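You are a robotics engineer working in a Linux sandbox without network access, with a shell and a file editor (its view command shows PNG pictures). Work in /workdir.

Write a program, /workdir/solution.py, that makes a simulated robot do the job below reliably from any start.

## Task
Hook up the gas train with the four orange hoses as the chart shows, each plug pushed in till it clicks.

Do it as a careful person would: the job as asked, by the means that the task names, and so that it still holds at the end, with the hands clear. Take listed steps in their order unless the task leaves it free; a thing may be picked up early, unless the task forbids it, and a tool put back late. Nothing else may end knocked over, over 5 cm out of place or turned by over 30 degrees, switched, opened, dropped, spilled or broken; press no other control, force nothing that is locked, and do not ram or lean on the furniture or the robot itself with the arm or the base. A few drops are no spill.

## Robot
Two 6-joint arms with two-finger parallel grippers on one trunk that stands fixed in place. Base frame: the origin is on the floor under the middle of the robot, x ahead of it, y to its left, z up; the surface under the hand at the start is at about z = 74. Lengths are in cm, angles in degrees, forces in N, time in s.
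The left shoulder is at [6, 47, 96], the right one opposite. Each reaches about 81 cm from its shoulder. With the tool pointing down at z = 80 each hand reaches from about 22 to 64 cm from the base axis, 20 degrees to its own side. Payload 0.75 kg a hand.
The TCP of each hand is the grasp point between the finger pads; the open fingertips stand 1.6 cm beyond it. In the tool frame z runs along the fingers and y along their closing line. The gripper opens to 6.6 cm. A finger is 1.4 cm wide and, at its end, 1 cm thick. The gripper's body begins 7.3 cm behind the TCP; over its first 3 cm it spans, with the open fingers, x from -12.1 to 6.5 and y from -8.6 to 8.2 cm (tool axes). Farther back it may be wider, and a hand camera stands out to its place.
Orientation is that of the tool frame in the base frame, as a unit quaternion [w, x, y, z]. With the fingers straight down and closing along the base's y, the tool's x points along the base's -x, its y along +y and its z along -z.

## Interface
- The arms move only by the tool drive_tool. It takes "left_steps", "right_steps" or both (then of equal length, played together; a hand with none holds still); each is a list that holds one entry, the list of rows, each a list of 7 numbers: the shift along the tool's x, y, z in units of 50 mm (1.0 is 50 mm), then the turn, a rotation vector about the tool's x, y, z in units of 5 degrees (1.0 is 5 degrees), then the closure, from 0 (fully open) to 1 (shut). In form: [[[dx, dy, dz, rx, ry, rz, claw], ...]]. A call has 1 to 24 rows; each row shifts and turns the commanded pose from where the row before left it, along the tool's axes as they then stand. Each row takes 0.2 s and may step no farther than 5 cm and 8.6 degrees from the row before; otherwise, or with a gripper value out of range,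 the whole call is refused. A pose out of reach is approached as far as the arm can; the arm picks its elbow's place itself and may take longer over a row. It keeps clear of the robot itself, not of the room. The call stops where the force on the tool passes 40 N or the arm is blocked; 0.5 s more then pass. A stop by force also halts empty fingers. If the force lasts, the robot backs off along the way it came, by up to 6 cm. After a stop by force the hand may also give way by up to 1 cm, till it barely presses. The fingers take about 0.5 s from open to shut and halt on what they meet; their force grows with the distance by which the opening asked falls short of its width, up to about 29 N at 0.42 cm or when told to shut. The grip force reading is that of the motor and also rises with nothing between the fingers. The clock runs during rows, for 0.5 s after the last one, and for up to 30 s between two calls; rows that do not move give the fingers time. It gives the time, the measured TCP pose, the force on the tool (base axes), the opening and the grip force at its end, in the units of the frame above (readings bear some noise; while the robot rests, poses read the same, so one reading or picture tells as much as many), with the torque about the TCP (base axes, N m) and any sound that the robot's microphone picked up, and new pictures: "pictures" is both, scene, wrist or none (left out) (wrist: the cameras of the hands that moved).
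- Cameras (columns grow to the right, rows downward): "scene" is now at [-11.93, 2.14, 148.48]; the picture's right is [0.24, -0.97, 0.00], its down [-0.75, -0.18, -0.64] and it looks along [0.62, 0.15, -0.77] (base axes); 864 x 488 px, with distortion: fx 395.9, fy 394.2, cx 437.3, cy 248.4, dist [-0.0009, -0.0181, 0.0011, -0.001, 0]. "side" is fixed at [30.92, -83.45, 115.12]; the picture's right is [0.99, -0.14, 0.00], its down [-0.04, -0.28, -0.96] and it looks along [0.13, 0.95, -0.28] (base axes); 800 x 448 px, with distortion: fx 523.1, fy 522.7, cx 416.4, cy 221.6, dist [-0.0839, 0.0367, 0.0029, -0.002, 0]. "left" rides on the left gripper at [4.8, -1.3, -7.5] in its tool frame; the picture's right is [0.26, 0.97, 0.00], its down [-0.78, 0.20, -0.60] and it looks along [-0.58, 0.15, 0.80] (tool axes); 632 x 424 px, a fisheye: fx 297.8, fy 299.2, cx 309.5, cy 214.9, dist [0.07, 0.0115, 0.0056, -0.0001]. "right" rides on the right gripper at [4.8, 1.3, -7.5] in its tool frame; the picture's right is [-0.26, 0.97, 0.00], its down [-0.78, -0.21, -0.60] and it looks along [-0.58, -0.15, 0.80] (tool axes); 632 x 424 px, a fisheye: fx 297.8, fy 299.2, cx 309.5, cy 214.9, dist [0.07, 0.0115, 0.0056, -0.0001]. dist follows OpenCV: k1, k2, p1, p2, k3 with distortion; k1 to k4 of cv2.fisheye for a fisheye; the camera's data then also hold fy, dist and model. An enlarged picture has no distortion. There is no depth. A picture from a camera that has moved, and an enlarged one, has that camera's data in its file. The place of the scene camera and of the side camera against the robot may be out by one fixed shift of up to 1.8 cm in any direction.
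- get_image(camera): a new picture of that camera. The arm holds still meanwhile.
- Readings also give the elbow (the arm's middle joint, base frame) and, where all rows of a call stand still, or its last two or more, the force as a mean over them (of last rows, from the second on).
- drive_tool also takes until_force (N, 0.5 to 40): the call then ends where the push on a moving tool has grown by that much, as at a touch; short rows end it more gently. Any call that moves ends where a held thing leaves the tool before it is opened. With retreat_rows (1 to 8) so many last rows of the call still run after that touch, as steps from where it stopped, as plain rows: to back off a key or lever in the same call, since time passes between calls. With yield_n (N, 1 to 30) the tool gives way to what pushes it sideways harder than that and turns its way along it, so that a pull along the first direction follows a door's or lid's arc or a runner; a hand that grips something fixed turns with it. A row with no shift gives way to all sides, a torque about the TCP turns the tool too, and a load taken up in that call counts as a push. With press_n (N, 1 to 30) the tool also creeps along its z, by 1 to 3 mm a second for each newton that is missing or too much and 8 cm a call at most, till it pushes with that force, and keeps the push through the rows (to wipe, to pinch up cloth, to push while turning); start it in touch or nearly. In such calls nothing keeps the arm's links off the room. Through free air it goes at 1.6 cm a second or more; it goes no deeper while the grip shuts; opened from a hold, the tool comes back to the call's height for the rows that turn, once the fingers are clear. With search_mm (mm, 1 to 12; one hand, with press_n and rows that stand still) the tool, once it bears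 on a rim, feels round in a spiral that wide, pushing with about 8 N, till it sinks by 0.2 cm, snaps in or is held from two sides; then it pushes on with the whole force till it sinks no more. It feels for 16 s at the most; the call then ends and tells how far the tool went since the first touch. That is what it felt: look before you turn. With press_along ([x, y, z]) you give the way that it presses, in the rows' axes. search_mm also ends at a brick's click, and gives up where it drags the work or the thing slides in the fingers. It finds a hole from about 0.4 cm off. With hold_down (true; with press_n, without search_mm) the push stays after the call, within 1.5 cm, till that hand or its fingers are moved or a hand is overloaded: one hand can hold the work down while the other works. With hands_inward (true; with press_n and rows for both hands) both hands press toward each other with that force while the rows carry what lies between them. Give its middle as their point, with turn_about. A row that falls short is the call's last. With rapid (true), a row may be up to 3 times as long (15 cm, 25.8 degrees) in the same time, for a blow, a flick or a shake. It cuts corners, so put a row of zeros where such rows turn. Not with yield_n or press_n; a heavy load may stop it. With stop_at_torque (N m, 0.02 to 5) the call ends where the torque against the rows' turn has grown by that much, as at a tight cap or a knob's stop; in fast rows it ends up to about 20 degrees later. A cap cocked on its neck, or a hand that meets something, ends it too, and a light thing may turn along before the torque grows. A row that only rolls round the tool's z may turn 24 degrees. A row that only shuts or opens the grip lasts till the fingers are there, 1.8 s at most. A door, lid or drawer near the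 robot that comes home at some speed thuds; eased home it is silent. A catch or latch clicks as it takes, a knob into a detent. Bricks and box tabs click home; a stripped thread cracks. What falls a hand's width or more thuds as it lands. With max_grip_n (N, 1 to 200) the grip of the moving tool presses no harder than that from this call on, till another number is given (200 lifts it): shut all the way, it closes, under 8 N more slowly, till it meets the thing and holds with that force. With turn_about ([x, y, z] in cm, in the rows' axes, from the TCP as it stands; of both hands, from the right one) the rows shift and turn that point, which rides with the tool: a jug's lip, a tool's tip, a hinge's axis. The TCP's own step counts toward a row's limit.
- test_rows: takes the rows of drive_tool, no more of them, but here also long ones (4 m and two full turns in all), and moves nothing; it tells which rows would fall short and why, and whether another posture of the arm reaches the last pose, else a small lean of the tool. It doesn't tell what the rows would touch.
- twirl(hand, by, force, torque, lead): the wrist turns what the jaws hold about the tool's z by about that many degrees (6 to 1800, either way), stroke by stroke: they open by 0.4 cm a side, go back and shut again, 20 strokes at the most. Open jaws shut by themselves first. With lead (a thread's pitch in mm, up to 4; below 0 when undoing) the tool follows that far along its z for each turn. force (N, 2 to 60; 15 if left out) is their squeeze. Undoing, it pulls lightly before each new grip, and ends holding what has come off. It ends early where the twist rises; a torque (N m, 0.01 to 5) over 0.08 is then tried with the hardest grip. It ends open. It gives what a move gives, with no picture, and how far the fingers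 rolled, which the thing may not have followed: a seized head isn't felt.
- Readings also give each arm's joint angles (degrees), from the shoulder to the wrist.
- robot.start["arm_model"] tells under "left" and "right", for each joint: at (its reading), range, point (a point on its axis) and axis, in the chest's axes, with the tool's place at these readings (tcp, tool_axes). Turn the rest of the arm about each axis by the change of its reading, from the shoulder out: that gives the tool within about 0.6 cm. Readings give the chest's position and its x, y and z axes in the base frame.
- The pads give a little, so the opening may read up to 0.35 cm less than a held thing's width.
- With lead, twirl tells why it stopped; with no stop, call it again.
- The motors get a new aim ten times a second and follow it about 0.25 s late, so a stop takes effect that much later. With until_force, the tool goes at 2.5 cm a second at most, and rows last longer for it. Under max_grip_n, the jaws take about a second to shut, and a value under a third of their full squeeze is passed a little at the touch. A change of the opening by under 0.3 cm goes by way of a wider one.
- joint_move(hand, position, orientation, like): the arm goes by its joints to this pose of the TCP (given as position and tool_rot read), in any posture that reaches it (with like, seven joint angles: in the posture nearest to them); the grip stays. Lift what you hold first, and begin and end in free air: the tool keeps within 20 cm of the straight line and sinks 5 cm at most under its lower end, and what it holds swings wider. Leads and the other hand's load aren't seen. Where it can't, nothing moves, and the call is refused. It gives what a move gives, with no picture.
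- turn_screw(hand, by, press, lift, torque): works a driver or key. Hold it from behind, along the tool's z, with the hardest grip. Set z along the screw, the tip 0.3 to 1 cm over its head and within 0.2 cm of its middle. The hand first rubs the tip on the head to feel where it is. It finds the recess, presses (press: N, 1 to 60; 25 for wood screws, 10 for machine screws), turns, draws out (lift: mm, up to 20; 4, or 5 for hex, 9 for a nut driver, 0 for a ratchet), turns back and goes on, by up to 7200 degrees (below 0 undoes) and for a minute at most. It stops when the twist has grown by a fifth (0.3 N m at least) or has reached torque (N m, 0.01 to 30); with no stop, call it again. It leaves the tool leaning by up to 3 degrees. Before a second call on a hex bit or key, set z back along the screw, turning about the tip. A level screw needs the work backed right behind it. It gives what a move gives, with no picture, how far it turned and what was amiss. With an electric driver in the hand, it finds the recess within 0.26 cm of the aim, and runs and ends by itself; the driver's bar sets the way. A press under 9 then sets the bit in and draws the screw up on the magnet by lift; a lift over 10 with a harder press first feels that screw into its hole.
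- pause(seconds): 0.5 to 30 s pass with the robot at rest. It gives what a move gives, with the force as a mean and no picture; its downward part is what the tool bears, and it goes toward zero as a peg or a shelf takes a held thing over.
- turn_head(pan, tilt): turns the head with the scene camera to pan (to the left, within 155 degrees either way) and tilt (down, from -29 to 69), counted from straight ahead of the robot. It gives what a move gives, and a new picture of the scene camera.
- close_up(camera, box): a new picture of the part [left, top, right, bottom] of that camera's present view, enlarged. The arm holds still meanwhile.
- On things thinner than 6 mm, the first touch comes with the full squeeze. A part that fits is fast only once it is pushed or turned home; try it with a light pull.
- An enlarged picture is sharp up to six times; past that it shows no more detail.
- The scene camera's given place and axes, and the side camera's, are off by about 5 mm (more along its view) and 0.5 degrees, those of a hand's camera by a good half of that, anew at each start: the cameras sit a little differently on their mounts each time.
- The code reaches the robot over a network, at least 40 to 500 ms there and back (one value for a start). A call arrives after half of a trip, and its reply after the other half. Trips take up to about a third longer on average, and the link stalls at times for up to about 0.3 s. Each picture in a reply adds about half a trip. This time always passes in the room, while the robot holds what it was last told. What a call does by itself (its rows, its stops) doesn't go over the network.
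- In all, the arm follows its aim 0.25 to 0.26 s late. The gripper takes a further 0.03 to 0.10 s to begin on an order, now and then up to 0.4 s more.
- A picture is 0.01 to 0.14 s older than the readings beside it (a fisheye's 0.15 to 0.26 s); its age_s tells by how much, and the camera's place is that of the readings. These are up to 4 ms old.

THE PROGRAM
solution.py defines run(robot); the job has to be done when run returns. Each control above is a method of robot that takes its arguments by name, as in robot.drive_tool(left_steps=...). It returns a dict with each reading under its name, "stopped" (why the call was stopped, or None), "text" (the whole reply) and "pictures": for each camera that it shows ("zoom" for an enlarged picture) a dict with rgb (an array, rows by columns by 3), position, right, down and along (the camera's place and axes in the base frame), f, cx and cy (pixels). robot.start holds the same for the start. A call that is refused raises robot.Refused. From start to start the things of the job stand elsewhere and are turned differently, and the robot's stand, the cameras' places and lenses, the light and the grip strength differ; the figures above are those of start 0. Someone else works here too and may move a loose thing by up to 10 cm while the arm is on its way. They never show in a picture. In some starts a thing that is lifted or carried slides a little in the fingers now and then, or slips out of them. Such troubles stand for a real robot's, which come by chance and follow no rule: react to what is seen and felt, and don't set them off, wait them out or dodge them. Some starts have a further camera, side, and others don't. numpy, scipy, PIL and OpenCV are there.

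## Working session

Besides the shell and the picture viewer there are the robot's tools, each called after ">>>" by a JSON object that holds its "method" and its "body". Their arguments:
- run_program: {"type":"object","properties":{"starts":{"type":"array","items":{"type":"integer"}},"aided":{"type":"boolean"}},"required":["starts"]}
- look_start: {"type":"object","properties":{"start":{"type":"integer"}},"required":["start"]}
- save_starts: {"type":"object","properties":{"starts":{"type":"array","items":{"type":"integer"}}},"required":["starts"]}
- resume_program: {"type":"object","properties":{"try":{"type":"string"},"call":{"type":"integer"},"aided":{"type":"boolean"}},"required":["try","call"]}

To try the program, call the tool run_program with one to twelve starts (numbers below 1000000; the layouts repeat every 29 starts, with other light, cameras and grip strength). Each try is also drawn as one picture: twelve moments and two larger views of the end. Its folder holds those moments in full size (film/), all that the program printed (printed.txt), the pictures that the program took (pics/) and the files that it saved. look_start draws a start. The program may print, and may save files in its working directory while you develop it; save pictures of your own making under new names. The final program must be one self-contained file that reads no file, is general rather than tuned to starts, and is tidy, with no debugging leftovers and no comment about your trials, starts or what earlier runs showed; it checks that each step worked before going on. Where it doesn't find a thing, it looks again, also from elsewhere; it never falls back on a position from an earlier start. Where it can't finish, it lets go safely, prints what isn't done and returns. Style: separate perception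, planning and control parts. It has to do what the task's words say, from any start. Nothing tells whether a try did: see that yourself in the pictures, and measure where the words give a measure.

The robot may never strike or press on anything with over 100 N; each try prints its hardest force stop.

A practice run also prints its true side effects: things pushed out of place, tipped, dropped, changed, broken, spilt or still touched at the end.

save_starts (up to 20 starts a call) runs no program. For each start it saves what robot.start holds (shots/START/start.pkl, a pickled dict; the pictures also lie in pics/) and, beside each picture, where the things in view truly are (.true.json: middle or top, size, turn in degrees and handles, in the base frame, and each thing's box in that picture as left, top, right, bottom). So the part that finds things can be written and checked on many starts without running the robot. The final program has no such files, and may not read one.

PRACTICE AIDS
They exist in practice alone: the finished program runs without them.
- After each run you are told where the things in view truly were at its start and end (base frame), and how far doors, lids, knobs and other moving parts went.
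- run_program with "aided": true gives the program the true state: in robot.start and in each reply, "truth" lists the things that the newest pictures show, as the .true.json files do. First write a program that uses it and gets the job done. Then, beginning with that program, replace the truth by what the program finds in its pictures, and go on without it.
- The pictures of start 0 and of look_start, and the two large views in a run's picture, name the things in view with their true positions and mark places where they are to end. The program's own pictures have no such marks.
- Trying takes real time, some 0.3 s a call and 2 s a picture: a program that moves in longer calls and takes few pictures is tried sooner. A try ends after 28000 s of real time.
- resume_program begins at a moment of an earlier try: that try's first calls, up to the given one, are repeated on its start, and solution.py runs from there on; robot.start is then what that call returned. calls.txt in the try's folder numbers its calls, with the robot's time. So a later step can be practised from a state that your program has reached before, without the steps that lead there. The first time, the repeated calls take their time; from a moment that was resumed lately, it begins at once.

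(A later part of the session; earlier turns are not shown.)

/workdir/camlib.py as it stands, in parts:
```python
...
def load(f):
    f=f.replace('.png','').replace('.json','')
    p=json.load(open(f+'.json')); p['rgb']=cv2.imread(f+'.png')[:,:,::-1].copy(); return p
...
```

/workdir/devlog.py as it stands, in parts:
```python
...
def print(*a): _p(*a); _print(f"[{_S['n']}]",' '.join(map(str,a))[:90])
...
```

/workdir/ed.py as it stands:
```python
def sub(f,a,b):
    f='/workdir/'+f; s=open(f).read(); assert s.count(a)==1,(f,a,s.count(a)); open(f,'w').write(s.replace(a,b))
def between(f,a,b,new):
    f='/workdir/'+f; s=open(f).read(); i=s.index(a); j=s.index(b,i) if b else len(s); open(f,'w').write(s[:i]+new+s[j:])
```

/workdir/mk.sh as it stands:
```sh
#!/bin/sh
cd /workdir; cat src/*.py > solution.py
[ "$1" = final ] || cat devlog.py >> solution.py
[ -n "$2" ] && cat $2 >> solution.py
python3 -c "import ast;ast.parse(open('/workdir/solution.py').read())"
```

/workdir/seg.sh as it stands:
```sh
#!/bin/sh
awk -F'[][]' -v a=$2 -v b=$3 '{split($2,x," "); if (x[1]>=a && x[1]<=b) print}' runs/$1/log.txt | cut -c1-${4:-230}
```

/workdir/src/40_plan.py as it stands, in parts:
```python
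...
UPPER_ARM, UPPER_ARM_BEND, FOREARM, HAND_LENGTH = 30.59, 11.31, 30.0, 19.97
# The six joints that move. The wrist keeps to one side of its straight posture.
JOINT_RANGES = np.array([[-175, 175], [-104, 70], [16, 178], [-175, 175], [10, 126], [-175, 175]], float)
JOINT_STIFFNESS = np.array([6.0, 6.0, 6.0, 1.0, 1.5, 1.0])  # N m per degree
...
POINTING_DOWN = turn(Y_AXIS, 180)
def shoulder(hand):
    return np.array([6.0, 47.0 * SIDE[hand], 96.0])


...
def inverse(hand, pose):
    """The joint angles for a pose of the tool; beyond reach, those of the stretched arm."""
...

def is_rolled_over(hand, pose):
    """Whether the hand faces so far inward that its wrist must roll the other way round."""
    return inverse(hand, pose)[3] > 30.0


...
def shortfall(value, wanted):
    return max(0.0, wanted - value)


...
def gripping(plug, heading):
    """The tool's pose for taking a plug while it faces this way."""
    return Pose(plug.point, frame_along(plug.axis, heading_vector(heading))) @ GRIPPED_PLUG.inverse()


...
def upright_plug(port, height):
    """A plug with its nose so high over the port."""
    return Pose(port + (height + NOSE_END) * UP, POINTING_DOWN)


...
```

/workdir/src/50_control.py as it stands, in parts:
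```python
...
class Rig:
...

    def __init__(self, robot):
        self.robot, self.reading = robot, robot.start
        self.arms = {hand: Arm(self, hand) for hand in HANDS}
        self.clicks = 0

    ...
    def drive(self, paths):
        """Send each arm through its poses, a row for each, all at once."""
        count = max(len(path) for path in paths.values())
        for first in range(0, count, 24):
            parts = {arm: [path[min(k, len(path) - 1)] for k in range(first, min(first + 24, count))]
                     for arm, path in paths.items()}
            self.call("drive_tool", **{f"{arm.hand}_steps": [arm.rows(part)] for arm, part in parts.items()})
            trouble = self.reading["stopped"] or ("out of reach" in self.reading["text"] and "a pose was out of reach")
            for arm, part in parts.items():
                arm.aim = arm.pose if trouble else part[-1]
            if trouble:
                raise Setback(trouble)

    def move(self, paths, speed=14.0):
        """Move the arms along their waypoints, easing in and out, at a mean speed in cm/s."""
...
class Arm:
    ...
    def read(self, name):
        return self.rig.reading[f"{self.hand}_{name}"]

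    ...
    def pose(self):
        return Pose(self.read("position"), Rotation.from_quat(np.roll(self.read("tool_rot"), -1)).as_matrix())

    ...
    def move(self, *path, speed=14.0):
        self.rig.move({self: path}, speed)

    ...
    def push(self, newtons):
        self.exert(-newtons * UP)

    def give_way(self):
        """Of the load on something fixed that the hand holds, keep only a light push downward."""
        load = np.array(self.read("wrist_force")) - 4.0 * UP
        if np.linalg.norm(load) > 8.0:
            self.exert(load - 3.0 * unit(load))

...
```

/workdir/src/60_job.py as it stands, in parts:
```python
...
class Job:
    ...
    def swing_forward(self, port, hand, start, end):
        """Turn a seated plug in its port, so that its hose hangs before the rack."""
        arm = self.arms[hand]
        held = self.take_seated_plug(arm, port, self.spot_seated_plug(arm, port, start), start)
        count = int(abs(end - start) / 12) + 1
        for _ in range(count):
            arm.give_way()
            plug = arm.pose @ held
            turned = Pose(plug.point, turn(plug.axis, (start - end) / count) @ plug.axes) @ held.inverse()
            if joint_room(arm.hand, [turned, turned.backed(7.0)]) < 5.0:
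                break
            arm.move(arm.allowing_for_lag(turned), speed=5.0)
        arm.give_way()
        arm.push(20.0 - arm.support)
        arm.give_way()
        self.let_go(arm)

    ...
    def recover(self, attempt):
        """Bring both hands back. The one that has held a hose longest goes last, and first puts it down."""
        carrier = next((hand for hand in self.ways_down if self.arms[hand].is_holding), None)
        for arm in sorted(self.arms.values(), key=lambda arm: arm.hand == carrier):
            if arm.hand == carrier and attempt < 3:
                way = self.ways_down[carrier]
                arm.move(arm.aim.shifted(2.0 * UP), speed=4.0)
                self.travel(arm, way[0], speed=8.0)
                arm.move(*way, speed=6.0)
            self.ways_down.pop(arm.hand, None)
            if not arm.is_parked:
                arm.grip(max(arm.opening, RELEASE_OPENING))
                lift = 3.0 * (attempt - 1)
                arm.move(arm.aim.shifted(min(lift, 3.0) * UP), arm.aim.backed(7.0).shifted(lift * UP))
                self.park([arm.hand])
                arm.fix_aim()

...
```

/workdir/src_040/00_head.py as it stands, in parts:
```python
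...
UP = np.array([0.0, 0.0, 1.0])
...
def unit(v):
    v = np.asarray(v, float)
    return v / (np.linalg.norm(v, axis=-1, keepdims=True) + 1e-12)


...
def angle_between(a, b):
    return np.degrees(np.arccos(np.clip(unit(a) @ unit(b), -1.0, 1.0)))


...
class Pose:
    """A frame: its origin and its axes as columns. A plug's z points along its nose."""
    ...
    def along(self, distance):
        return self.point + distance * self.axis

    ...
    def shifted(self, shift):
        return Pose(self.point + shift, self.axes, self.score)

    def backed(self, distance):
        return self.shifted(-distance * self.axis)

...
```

```bash
cd /workdir; python3 - <<'E'
import pickle,glob
s=pickle.load(open('shots/200/start.pkl','rb'))
for j in s['arm_model']['left']['joints'] if isinstance(s['arm_model']['left'],dict) and 'joints' in s['arm_model']['left'] else [s['arm_model']['left']]: print(j)
E
grep -h "out of reach" runs/0[34]*/log.txt | grep -v Setback | grep -v "044_" | cut -c1-260 | head -20
python3 - <<'E'
import re,glob,numpy as np
Q=[]
for f in glob.glob('/workdir/runs/04[034]*/log.txt'):
    for m in re.findall(r' q\[([^\]]*)\]',open(f).read()): Q.append(np.array(m.split(),float))
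Q=np.array(Q); print(Q.min(0),Q.max(0)); print(np.percentile(Q,[0.1,1,99,99.9],axis=0))
E
```

```text
{'at': [59.81, 10.92, 0.0, 70.61, 0.05, 99.69, 59.56], 'range': [[-175.0, 175.0], [-104.0, 70.0], [0.0, 0.0], [2.0, 178.0], [-175.0, 175.0], [-105.0, 126.0], [-175.0, 175.0]], 'point': [[6.0, 47.0, -4.8], [6.0, 47.0, 0.0], [6.0, 47.0, 0.0], [11.8, 37.03, 28.33], [21.74, 19.93, 31.27], [26.72, 11.38, 32.75], [26.6, 11.57, 22.28]], 'axis': [[0.0, 0.0, -1.0], [0.8644, 0.5028, 0.0], [0.0, 0.0, 0.0], [0.8644, 0.5028, 0.0], [-0.4973, 0.855, -0.1473], [0.8645, 0.5027, -0.0008], [0.0114, -0.0179, 0.9998]], 'slides': [False, False, False, False, False, False, False], 'tcp': [26.5, 11.74, 12.78], 'tool_axes': [[-0.9999, 0.0037, 0.0106], [0.0038, 0.9998, 0.0179], [-0.0106, 0.0179, -0.9998]]}
[293   556s]     r [ 26.56 -13.73  82.16] F[-1  2  0] w4.97 q[ 80  44  92 -46  89 145] ["right hand out of reach, approached as far as the arm can: row 3 (row 3: the arm would meet the robot's body; short by 1.2 cm and 0.0 degrees)"]
[295   558s]     r [ 24.52 -11.91  83.94] F[-1 -7  2] w4.97 q[ 82  44  87 -44  94 143] ["right hand out of reach, approached as far as the arm can: row 3 (row 3: the arm would meet the robot's body; short by 2.2 cm and 0.0 degrees)"]
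[307   585s]     r [ 26.66 -14.08  82.06] F[0 3 0] w5.0 q[ 79  43  92 -46  88 145] ["right hand out of reach, approached as far as the arm can: row 3 (row 3: the arm would meet the robot's body; short by 1.2 cm and 0.0 degrees)"]
[309   587s]     r [ 24.56 -12.16  83.91] F[ 1 -7  2] w5.0 q[ 82  44  88 -44  94 143] ["right hand out of reach, approached as far as the arm can: row 3 (row 3: the arm would meet the robot's body; short by 2.2 cm and 0.0 degrees)"]
[321   613s]     r [ 26.54 -13.94  82.21] F[0 3 2] w4.98 q[ 80  43  92 -46  89 145] ["right hand out of reach, approached as far as the arm can: row 3 (row 3: the arm would meet the robot's body; short by 1.1 cm and 0.0 degrees)"]
[323   615s]     r [ 24.58 -12.13  83.9 ] F[-1 -6  2] w4.98 q[ 82  44  88 -44  94 143] ["right hand out of reach, approached as far as the arm can: row 3 (row 3: the arm would meet the robot's body; short by 2.2 cm and 0.0 degrees)"]
[335   641s]     r [ 26.71 -14.09  82.23] F[0 2 2] w4.99 q[ 79  43  92 -46  89 144] ["right hand out of reach, approached as far as the arm can: row 3 (row 3: the arm would meet the robot's body; short by 1.0 cm and 0.0 degrees)"]
[337   644s]     r [ 24.5  -12.09  84.13] F[-1 -7  2] w4.99 q[ 82  44  87 -44  94 143] ["right hand out of reach, approached as far as the arm can: row 3 (row 3: the arm would meet the robot's body; short by 1.9 cm and 0.0 degrees)"]
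[349   669s]     r [ 26.55 -14.04  82.23] F[0 2 2] w4.99 q[ 80  43  92 -46  89 145] ["right hand out of reach, approached as far as the arm can: row 3 (row 3: the arm would meet the robot's body; short by 1.2 cm and 0.0 degrees)"]
[351   671s]     r [ 24.57 -12.37  83.84] F[-1 -7  2] w4.99 q[ 82  43  88 -44  94 144] ["right hand out of reach, approached as far as the arm can: row 3 (row 3: the arm would meet the robot's body; short by 2.3 cm and 0.0 degrees)"]
[409   883s]     l [ 47.07  24.4  100.05] F[ 0 -2 -2] w2.68 q[  30   -2  131 -170   18  174] ['left hand out of reach, approached as far as the arm can: row 7 (row 7: joint 6 at its end (1 is at the shoulder); short by 1.3 cm and 4.0 degrees)']
[ 73   149s]     l [42.25 -3.11 96.62] F[-2  5  0] w2.69 q[ 70  66  16 -60  94  84] ['left hand out of reach, approached as far as the arm can: row 23 (row 23: the arm is stretched; short by 0.9 cm and 0.0 degrees)']
[ 75   152s]     l [40.44 -3.66 97.63] F[-1  2  1] w2.69 q[ 72  67  13 -61  97  82] ['left hand out of reach, approached as far as the arm can: row 2 (row 2: joint 2 at its end (1 is at the shoulder); short by 1.3 cm and 0.0 degrees)']
[ 77   154s]     l [40.4  -3.46 97.72] F[ 0  0 -1] w2.69 q[ 72  67  13 -61  98  81] ['left hand out of reach, approached as far as the arm can: row 2 (row 2: the arm is stretched; short by 2.3 cm and 0.0 degrees)']
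[ 79   156s]     l [40.34 -3.33 97.82] F[ 0  0 -2] w2.69 q[ 72  67  12 -61  98  80] ['left hand out of reach, approached as far as the arm can: row 2 (row 2: the arm is stretched; short by 2.3 cm and 0.0 degrees)']
[ 81   158s]     l [40.3  -3.22 98.51] F[ 1  0 -3] w2.69 q[ 72  66  12 -61  98  80] ['left hand out of reach, approached as far as the arm can: row 2 (row 2: the arm is stretched; short by 1.7 cm and 0.0 degrees)']
[ 83   160s]     l [ 40.18  -2.99 100.26] F[ 0  0 -3] w2.69 q[ 72  65  12 -61  99  78] ['left hand out of reach, approached as far as the arm can: row 2 (row 2: the arm is stretched; short by 1.1 cm and 0.0 degrees)']
[ 85   162s]     l [ 40.15  -2.88 101.23] F[ 2 -2 -3] w2.69 q[ 72  63  13 -61  99  78] ['left hand out of reach, approached as far as the arm can: row 2 (row 2: the arm is stretched; short by 1.5 cm and 0.0 degrees)']
[ -23.  -37.   12. -154.   13.  -95.] [102.  69. 160.  82. 110. 167.]
[[  -8.     -26.      13.    -144.886   19.114  -79.886]
 [   9.     -26.      51.    -112.      24.     -62.   ]
 [  88.      56.     133.      21.      87.     147.   ]
 [  95.886   66.886  155.      62.948   99.886  162.886]]
```

```bash
cd /workdir; (python3 t_swing.py 0 > v/s0a.txt & python3 t_swing.py 1 > v/s1a.txt; wait); python3 - <<'E'
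from ed import *
sub('src/40_plan.py','''def is_rolled_over(''','''def within_reach(hand, pose):
    """The pose, drawn toward the shoulder if the arm can't stretch so far, or so far so low."""
    wrist = pose.along(-HAND_LENGTH) - shoulder(hand)
    bend = max(7.0, angle_between(wrist, UP) - UPPER_ARM_BEND - JOINT_RANGES[1, 1] + 2.0)
    reach = (UPPER_ARM + FOREARM) * np.cos(np.radians(bend))
    return pose.shifted(-shortfall(reach, np.linalg.norm(wrist)) * unit(wrist))


def is_rolled_over(''')
sub('src/40_plan.py','[16, 178]','[24, 178]')
sub('src/50_control.py','''            parts = {arm: [path[min(k, len(path) - 1)] for k in range(first, min(first + 24, count))]
                     for arm, path in paths.items()}''','''            rows = range(first, min(first + 24, count))
            parts = {arm: [within_reach(arm.hand, path[min(k, len(path) - 1)]) for k in rows]
                     for arm, path in paths.items()}''')
sub('src/60_job.py','''                lift = 3.0 * (attempt - 1)
                arm.move(arm.aim.shifted(min(lift, 3.0) * UP), arm.aim.backed(7.0).shifted(lift * UP))
''','''                if attempt <= len(self.WAYS_OUT):
                    lift, back = self.WAYS_OUT[attempt - 1]
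                    arm.move(arm.aim.shifted(min(lift, 3.0) * UP), arm.aim.backed(back).shifted(lift * UP))
''')
sub('src/60_job.py','''
    def __init__(self, robot):''','''    # How far a hand goes up and back before it is parked after a setback, try by try.
    WAYS_OUT = ((0.0, 7.0), (3.0, 7.0), (6.0, 3.0), (6.0, -2.0))

    def __init__(self, robot):''')
E
(python3 t_swing.py 0 > v/s0b.txt & python3 t_swing.py 1 > v/s1b.txt; wait); diff v/s0a.txt v/s0b.txt; diff v/s1a.txt v/s1b.txt; wc -l v/s0a.txt v/s1a.txt; grep -c X v/s0b.txt v/s1b.txt; python3 - <<'E'
from dev import *
for p in ([42.25,-3.1,96.6],[40,-6,97],[45,-3,90],[45,-3,80],[35,-8,76]):
    for ax in (gripping(upright_plug(np.zeros(3),0),20).axes,POINTING_DOWN):
        P=Pose(p,ax); W=within_reach('left',P); print(p,W.point-P.point,inverse('left',P),inverse('left',W))
E
```

```text
2d1
< 53.8 26 2 0 right 2 1 1 0 0 0 0 0 0
4d2
< 53.8 26 3 1 right 2 1 1 0 0 0 0 0 0
2c2
< 53.8 16 2 0 right 2 1 1 0 0 0 0 0 0
---
> 53.8 16 2 0 right 3 2 1 0 0 0 0 0 0
14c14
< 41.8 21 2 0 right 1 1 1 0 1 1 1 2 3
---
> 41.8 21 2 0 right 2 1 1 0 1 1 1 2 3
  19 v/s0a.txt
  19 v/s1a.txt
  38 total
v/s0b.txt:0
v/s1b.txt:0
[42.25, -3.1, 96.6] [-0.09  0.25 -0.05] [ 70.35  64.25  20.08 -60.15  93.13  85.27] [ 70.35  61.67  25.31 -60.05  91.82  87.56]
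[42.25, -3.1, 96.6] [-2.8   3.87 -1.59] [ 54.11  60.29  11.31  -0.   108.4   54.11] [ 54.11  53.36  25.31  -0.   101.33  54.11]
[40, -6, 97] [-0.67  2.23 -0.42] [ 73.23  68.57  11.31 -60.78  97.82  82.78] [ 73.23  61.64  25.31 -60.13  94.33  88.97]
[40, -6, 97] [-3.19  4.98 -1.97] [ 57.32  60.27  11.31  -0.   108.42  57.32] [ 57.32  53.34  25.31  -0.   101.35  57.32]
[45, -3, 90] [-0.13  0.33 -0.02] [ 67.86  71.77  17.67 -59.97  88.43  88.44] [ 67.86  67.98  25.31 -60.12  86.5   91.79]
[45, -3, 90] [-2.88  3.69 -1.03] [ 52.05  66.27  11.31  -0.   102.42  52.05] [52.05 59.33 25.31 -0.   95.36 52.05]
[45, -3, 80] [-0.95  2.34  0.25] [ 67.86  84.38  11.31 -60.26  85.31  93.87] [ 67.86  68.16  44.07 -62.5   77.34 108.55]
[45, -3, 80] [-2.09  2.68 -0.21] [52.05 75.11 11.31 -0.   93.58 52.05] [52.05 68.07 25.53 -0.   86.4  52.05]
[35, -8, 76] [-1.22  5.84  0.96] [ 78.18  87.83  11.31 -59.09  92.42 102.01] [ 78.18  68.2   50.98 -59.91  82.17 119.26]
[35, -8, 76] [-1.23  2.34  0.  ] [62.2  78.72 11.31 -0.   89.97 62.2 ] [62.2  68.11 32.75 -0.   79.15 62.2 ]
```

```bash
cd /workdir; ./seg.sh 044_start320 71 97 150; ./seg.sh 044_start320 378 402 150
```

```text
[ 71   160s] OPEN [0, 1, 2, 4, 5, 6, 7]
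[ 71   160s] == finish_link [3, 1]
[ 71   160s] ARCH 108
[ 71   160s] == swing_forward [3, 'left', -10, 20]
[ 72   168s]     l [44.37  5.92 95.9 ] F[-3  5  0] w2.74 q[ 61  24  95 -76  44 102] 
[ 73   169s]     l [45.72  5.27 94.99] F[-3  5  1] w2.74 q[ 60  27  93 -76  43 102] 
[ 74   169s] PlugFinder find [51.39  3.17 91.14] [-0.06 -0.01 -1.  ] s0.47 d[-0.86 -0.96  0.34] 
[ 74   169s] == take_plug [-10]
[ 75   174s]     l [47.25  3.83 94.32] F[-4  4  1] w2.74 q[ 59  31  87 -74  42  99] 
[ 76   174s] PlugFinder find [51.51  3.24 91.24] [-0.04 -0.02 -1.  ] s0.47 d[0.12 0.07 0.1 ] 
[ 77   179s]     l [48.92  3.88 93.29] F[-4  4  1] w2.74 q[ 57  33  85 -75  40 100] 
[ 78   179s] PlugFinder find [51.44  3.35 91.2 ] [ 0.02 -0.01 -1.  ] s0.49 d[-0.07  0.1  -0.04] 
[ 79   184s]     l [51.26  3.23 91.97] F[-4  4  1] w2.74 q[ 55  38  81 -77  39 100] 
[ 80   184s] PlugFinder find [51.65  3.45 91.17] [ 0.25 -0.02 -0.97] s0.46 d[ 0.2   0.11 -0.03] 
[ 81   189s]     l [51.65  3.57 92.04] F[-6  6  2] w1.55 q[ 55  38  81 -77  39 100] 
[ 82   191s]     l [51.66  3.58 92.04] F[-3  3  4] w1.55 q[ 55  38  80 -77  39 100] 
[ 83   193s]     l [51.8   3.63 92.06] F[-2  5  2] w1.55 q[ 57  42  72 -71  50 100] 
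[ 84   195s]     l [52.    3.72 92.14] F[-5  8  3] w1.55 q[ 58  48  61 -66  62  98] 
[ 85   197s]     l [51.99  3.72 92.13] F[ 4 -5  5] w1.54 q[ 58  48  61 -66  63  98] 
[ 86   199s]     l [52.07  3.86 92.22] F[-1  6  4] w1.54 q[ 59  56  46 -62  76  97] 
[ 87   202s]     l [52.04  3.84 92.13] F[ 3 -2 16] w1.52 q[ 59  56  46 -62  75  96] 
[ 88   203s]     l [52.04  3.84 92.14] F[ 2 -2  9] w1.52 q[ 59  56  45 -62  76  96] 
[ 89   205s]     l [51.7   3.91 90.64] F[0 0 3] w2.74 q[ 59  57  46 -61  76  96] 
[ 90   208s]     l [46.02  1.86 92.36] F[ 3 -6 -3] w2.74 q[ 65  54  48 -60  82  97] 
[ 91   213s]     l [ 28.1   42.95 104.01] F[ 3 -1  2] w2.74 q[ 10 -26 119   0  87  10] 
[ 93   214s] OPEN [0, 1, 4, 5, 6, 7]
[ 93   214s] == finish_link [3, 1]
[ 93   214s] ARCH 132
[ 93   214s] == catch_plug [0]
[ 93   214s] == spot_hanging_plug [0]
[ 94   221s]     l [31.31 14.79 88.64] F[0 4 1] w6.58 q[ 74  18 118 -65  59 114] 
[ 95   222s]     l [32.55 13.4  87.13] F[-2  3  2] w6.58 q[ 73  23 114 -67  58 114] 
[ 96   222s] PlugFinder find [41.82 14.63 80.77] [-0.26  0.25 -0.93] s0.64 d[ 0.35 -1.46  0.1 ] 
[ 96   222s] == take_plug [0]
[ 97   228s]     l [38.42 13.63 84.55] F[-2  4  2] w5.01 q[ 64  29 108 -67  52 107] 
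[378   871s] OPEN []
[378   871s] == finish_link [7, 6]
[378   871s] ARCH 111
[378   871s] == swing_forward [7, 'right', -25, 5]
[379   878s]     r [ 44.53 -18.05  96.06] F[-2 -6  0] w2.7 q[ 58  23  98 -66  70 114] 
[380   880s]     r [ 45.86 -18.41  95.11] F[-3 -4  1] w2.7 q[ 56  24  98 -67  68 115] 
[381   880s] PlugFinder find [ 51.85 -20.9   90.28] [-0.02 -0.03 -1.  ] s0.46 d[-0.15  0.12 -0.5 ] 
[381   880s] == take_plug [-25]
[382   885s]     r [ 48.   -18.96  93.25] F[-5 -4  1] w2.7 q[ 53  28  96 -69  65 115] 
[383   885s] PlugFinder find [ 52.06 -20.94  90.37] [-0.   -0.04 -1.  ] s0.45 d[ 0.21 -0.04  0.09] 
[384   889s]     r [ 49.62 -19.82  92.51] F[-4 -4  2] w2.7 q[ 51  29  96 -71  63 115] 
[385   889s] PlugFinder find [ 52.23 -20.97  90.4 ] [ 0.03 -0.07 -1.  ] s0.45 d[ 0.17 -0.03  0.03] 
[386   894s]     r [ 52.15 -20.86  91.14] F[-5 -4  1] w2.7 q[ 48  32  94 -73  60 116] 
[387   894s] PlugFinder find [ 52.15 -20.93  90.55] [ 0.09 -0.1  -0.99] s0.51 d[-0.08  0.04  0.15] 
[388   899s]     r [ 52.21 -20.9   91.15] F[-6 -2  3] w1.56 q[ 48  32  94 -73  61 116] 
[389   901s]     r [ 52.4  -20.95  91.18] F[-4  1  4] w1.56 q[ 46  28 101 -81  52 117] 
[390   903s]     r [ 52.53 -20.99  91.24] F[-3  0  4] w1.56 q[ 44  24 107 -91  42 120] 
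[391   906s]     r [ 52.61 -20.98  91.34] F[1 1 3] w1.55 q[  40   22  112 -104   32  124] 
[392   908s]     r [ 52.59 -21.03  91.3 ] F[ 0 -1 13] w1.55 q[  40   21  112 -104   32  125] 
[393   910s]     r [ 52.56 -21.03  91.3 ] F[1 0 9] w1.55 q[  40   21  112 -103   32  124] 
[394   912s]     r [ 52.53 -20.97  91.28] F[1 0 0] w2.67 q[  40   21  112 -103   32  124] 
[395   915s]     r [ 46.26 -21.71  92.86] F[ 4  3 -3] w2.67 q[ 46  12 122 -95  35 120] 
[396   920s]     r [ 27.69 -42.98 103.47] F[ 0  2 -2] w2.67 q[ 10 -26 120   1  86  10] 
[398   921s] OPEN [6]
[398   921s] == finish_link [7, 6]
[398   921s] ARCH 126
[398   921s] == catch_plug [5]
[398   921s] == spot_hanging_plug [5]
[399   928s]     r [ 32.68 -10.7   88.57] F[ 0 -1  3] w6.57 q[ 72  18 122 -85  44 141] 
[400   929s]     r [33.62 -8.89 87.33] F[-2 -4  3] w6.57 q[ 71  22 117 -86  43 141] 
[401   929s] PlugFinder find [45.2  -7.93 80.06] [-0.22  0.25 -0.94] s0.56 d[ 2.39 -0.08 -0.61] 
[401   929s] == take_plug [5]
[402   935s]     r [41.55 -8.99 83.72] F[-4 -4  2] w4.96 q[ 59  30 110 -95  32 143] 
```

```bash
cd /workdir; python3 - <<'E'
from ed import *
sub('src/60_job.py','''        arm.give_way()
        arm.push(20.0 - arm.support)
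        arm.give_way()
''','''        arm.give_way()
        eased = arm.aim
        arm.push(20.0 - arm.support)
        arm.move(eased, speed=3.0)
''')
E
./mk.sh dev
```

```text
(no output)
```

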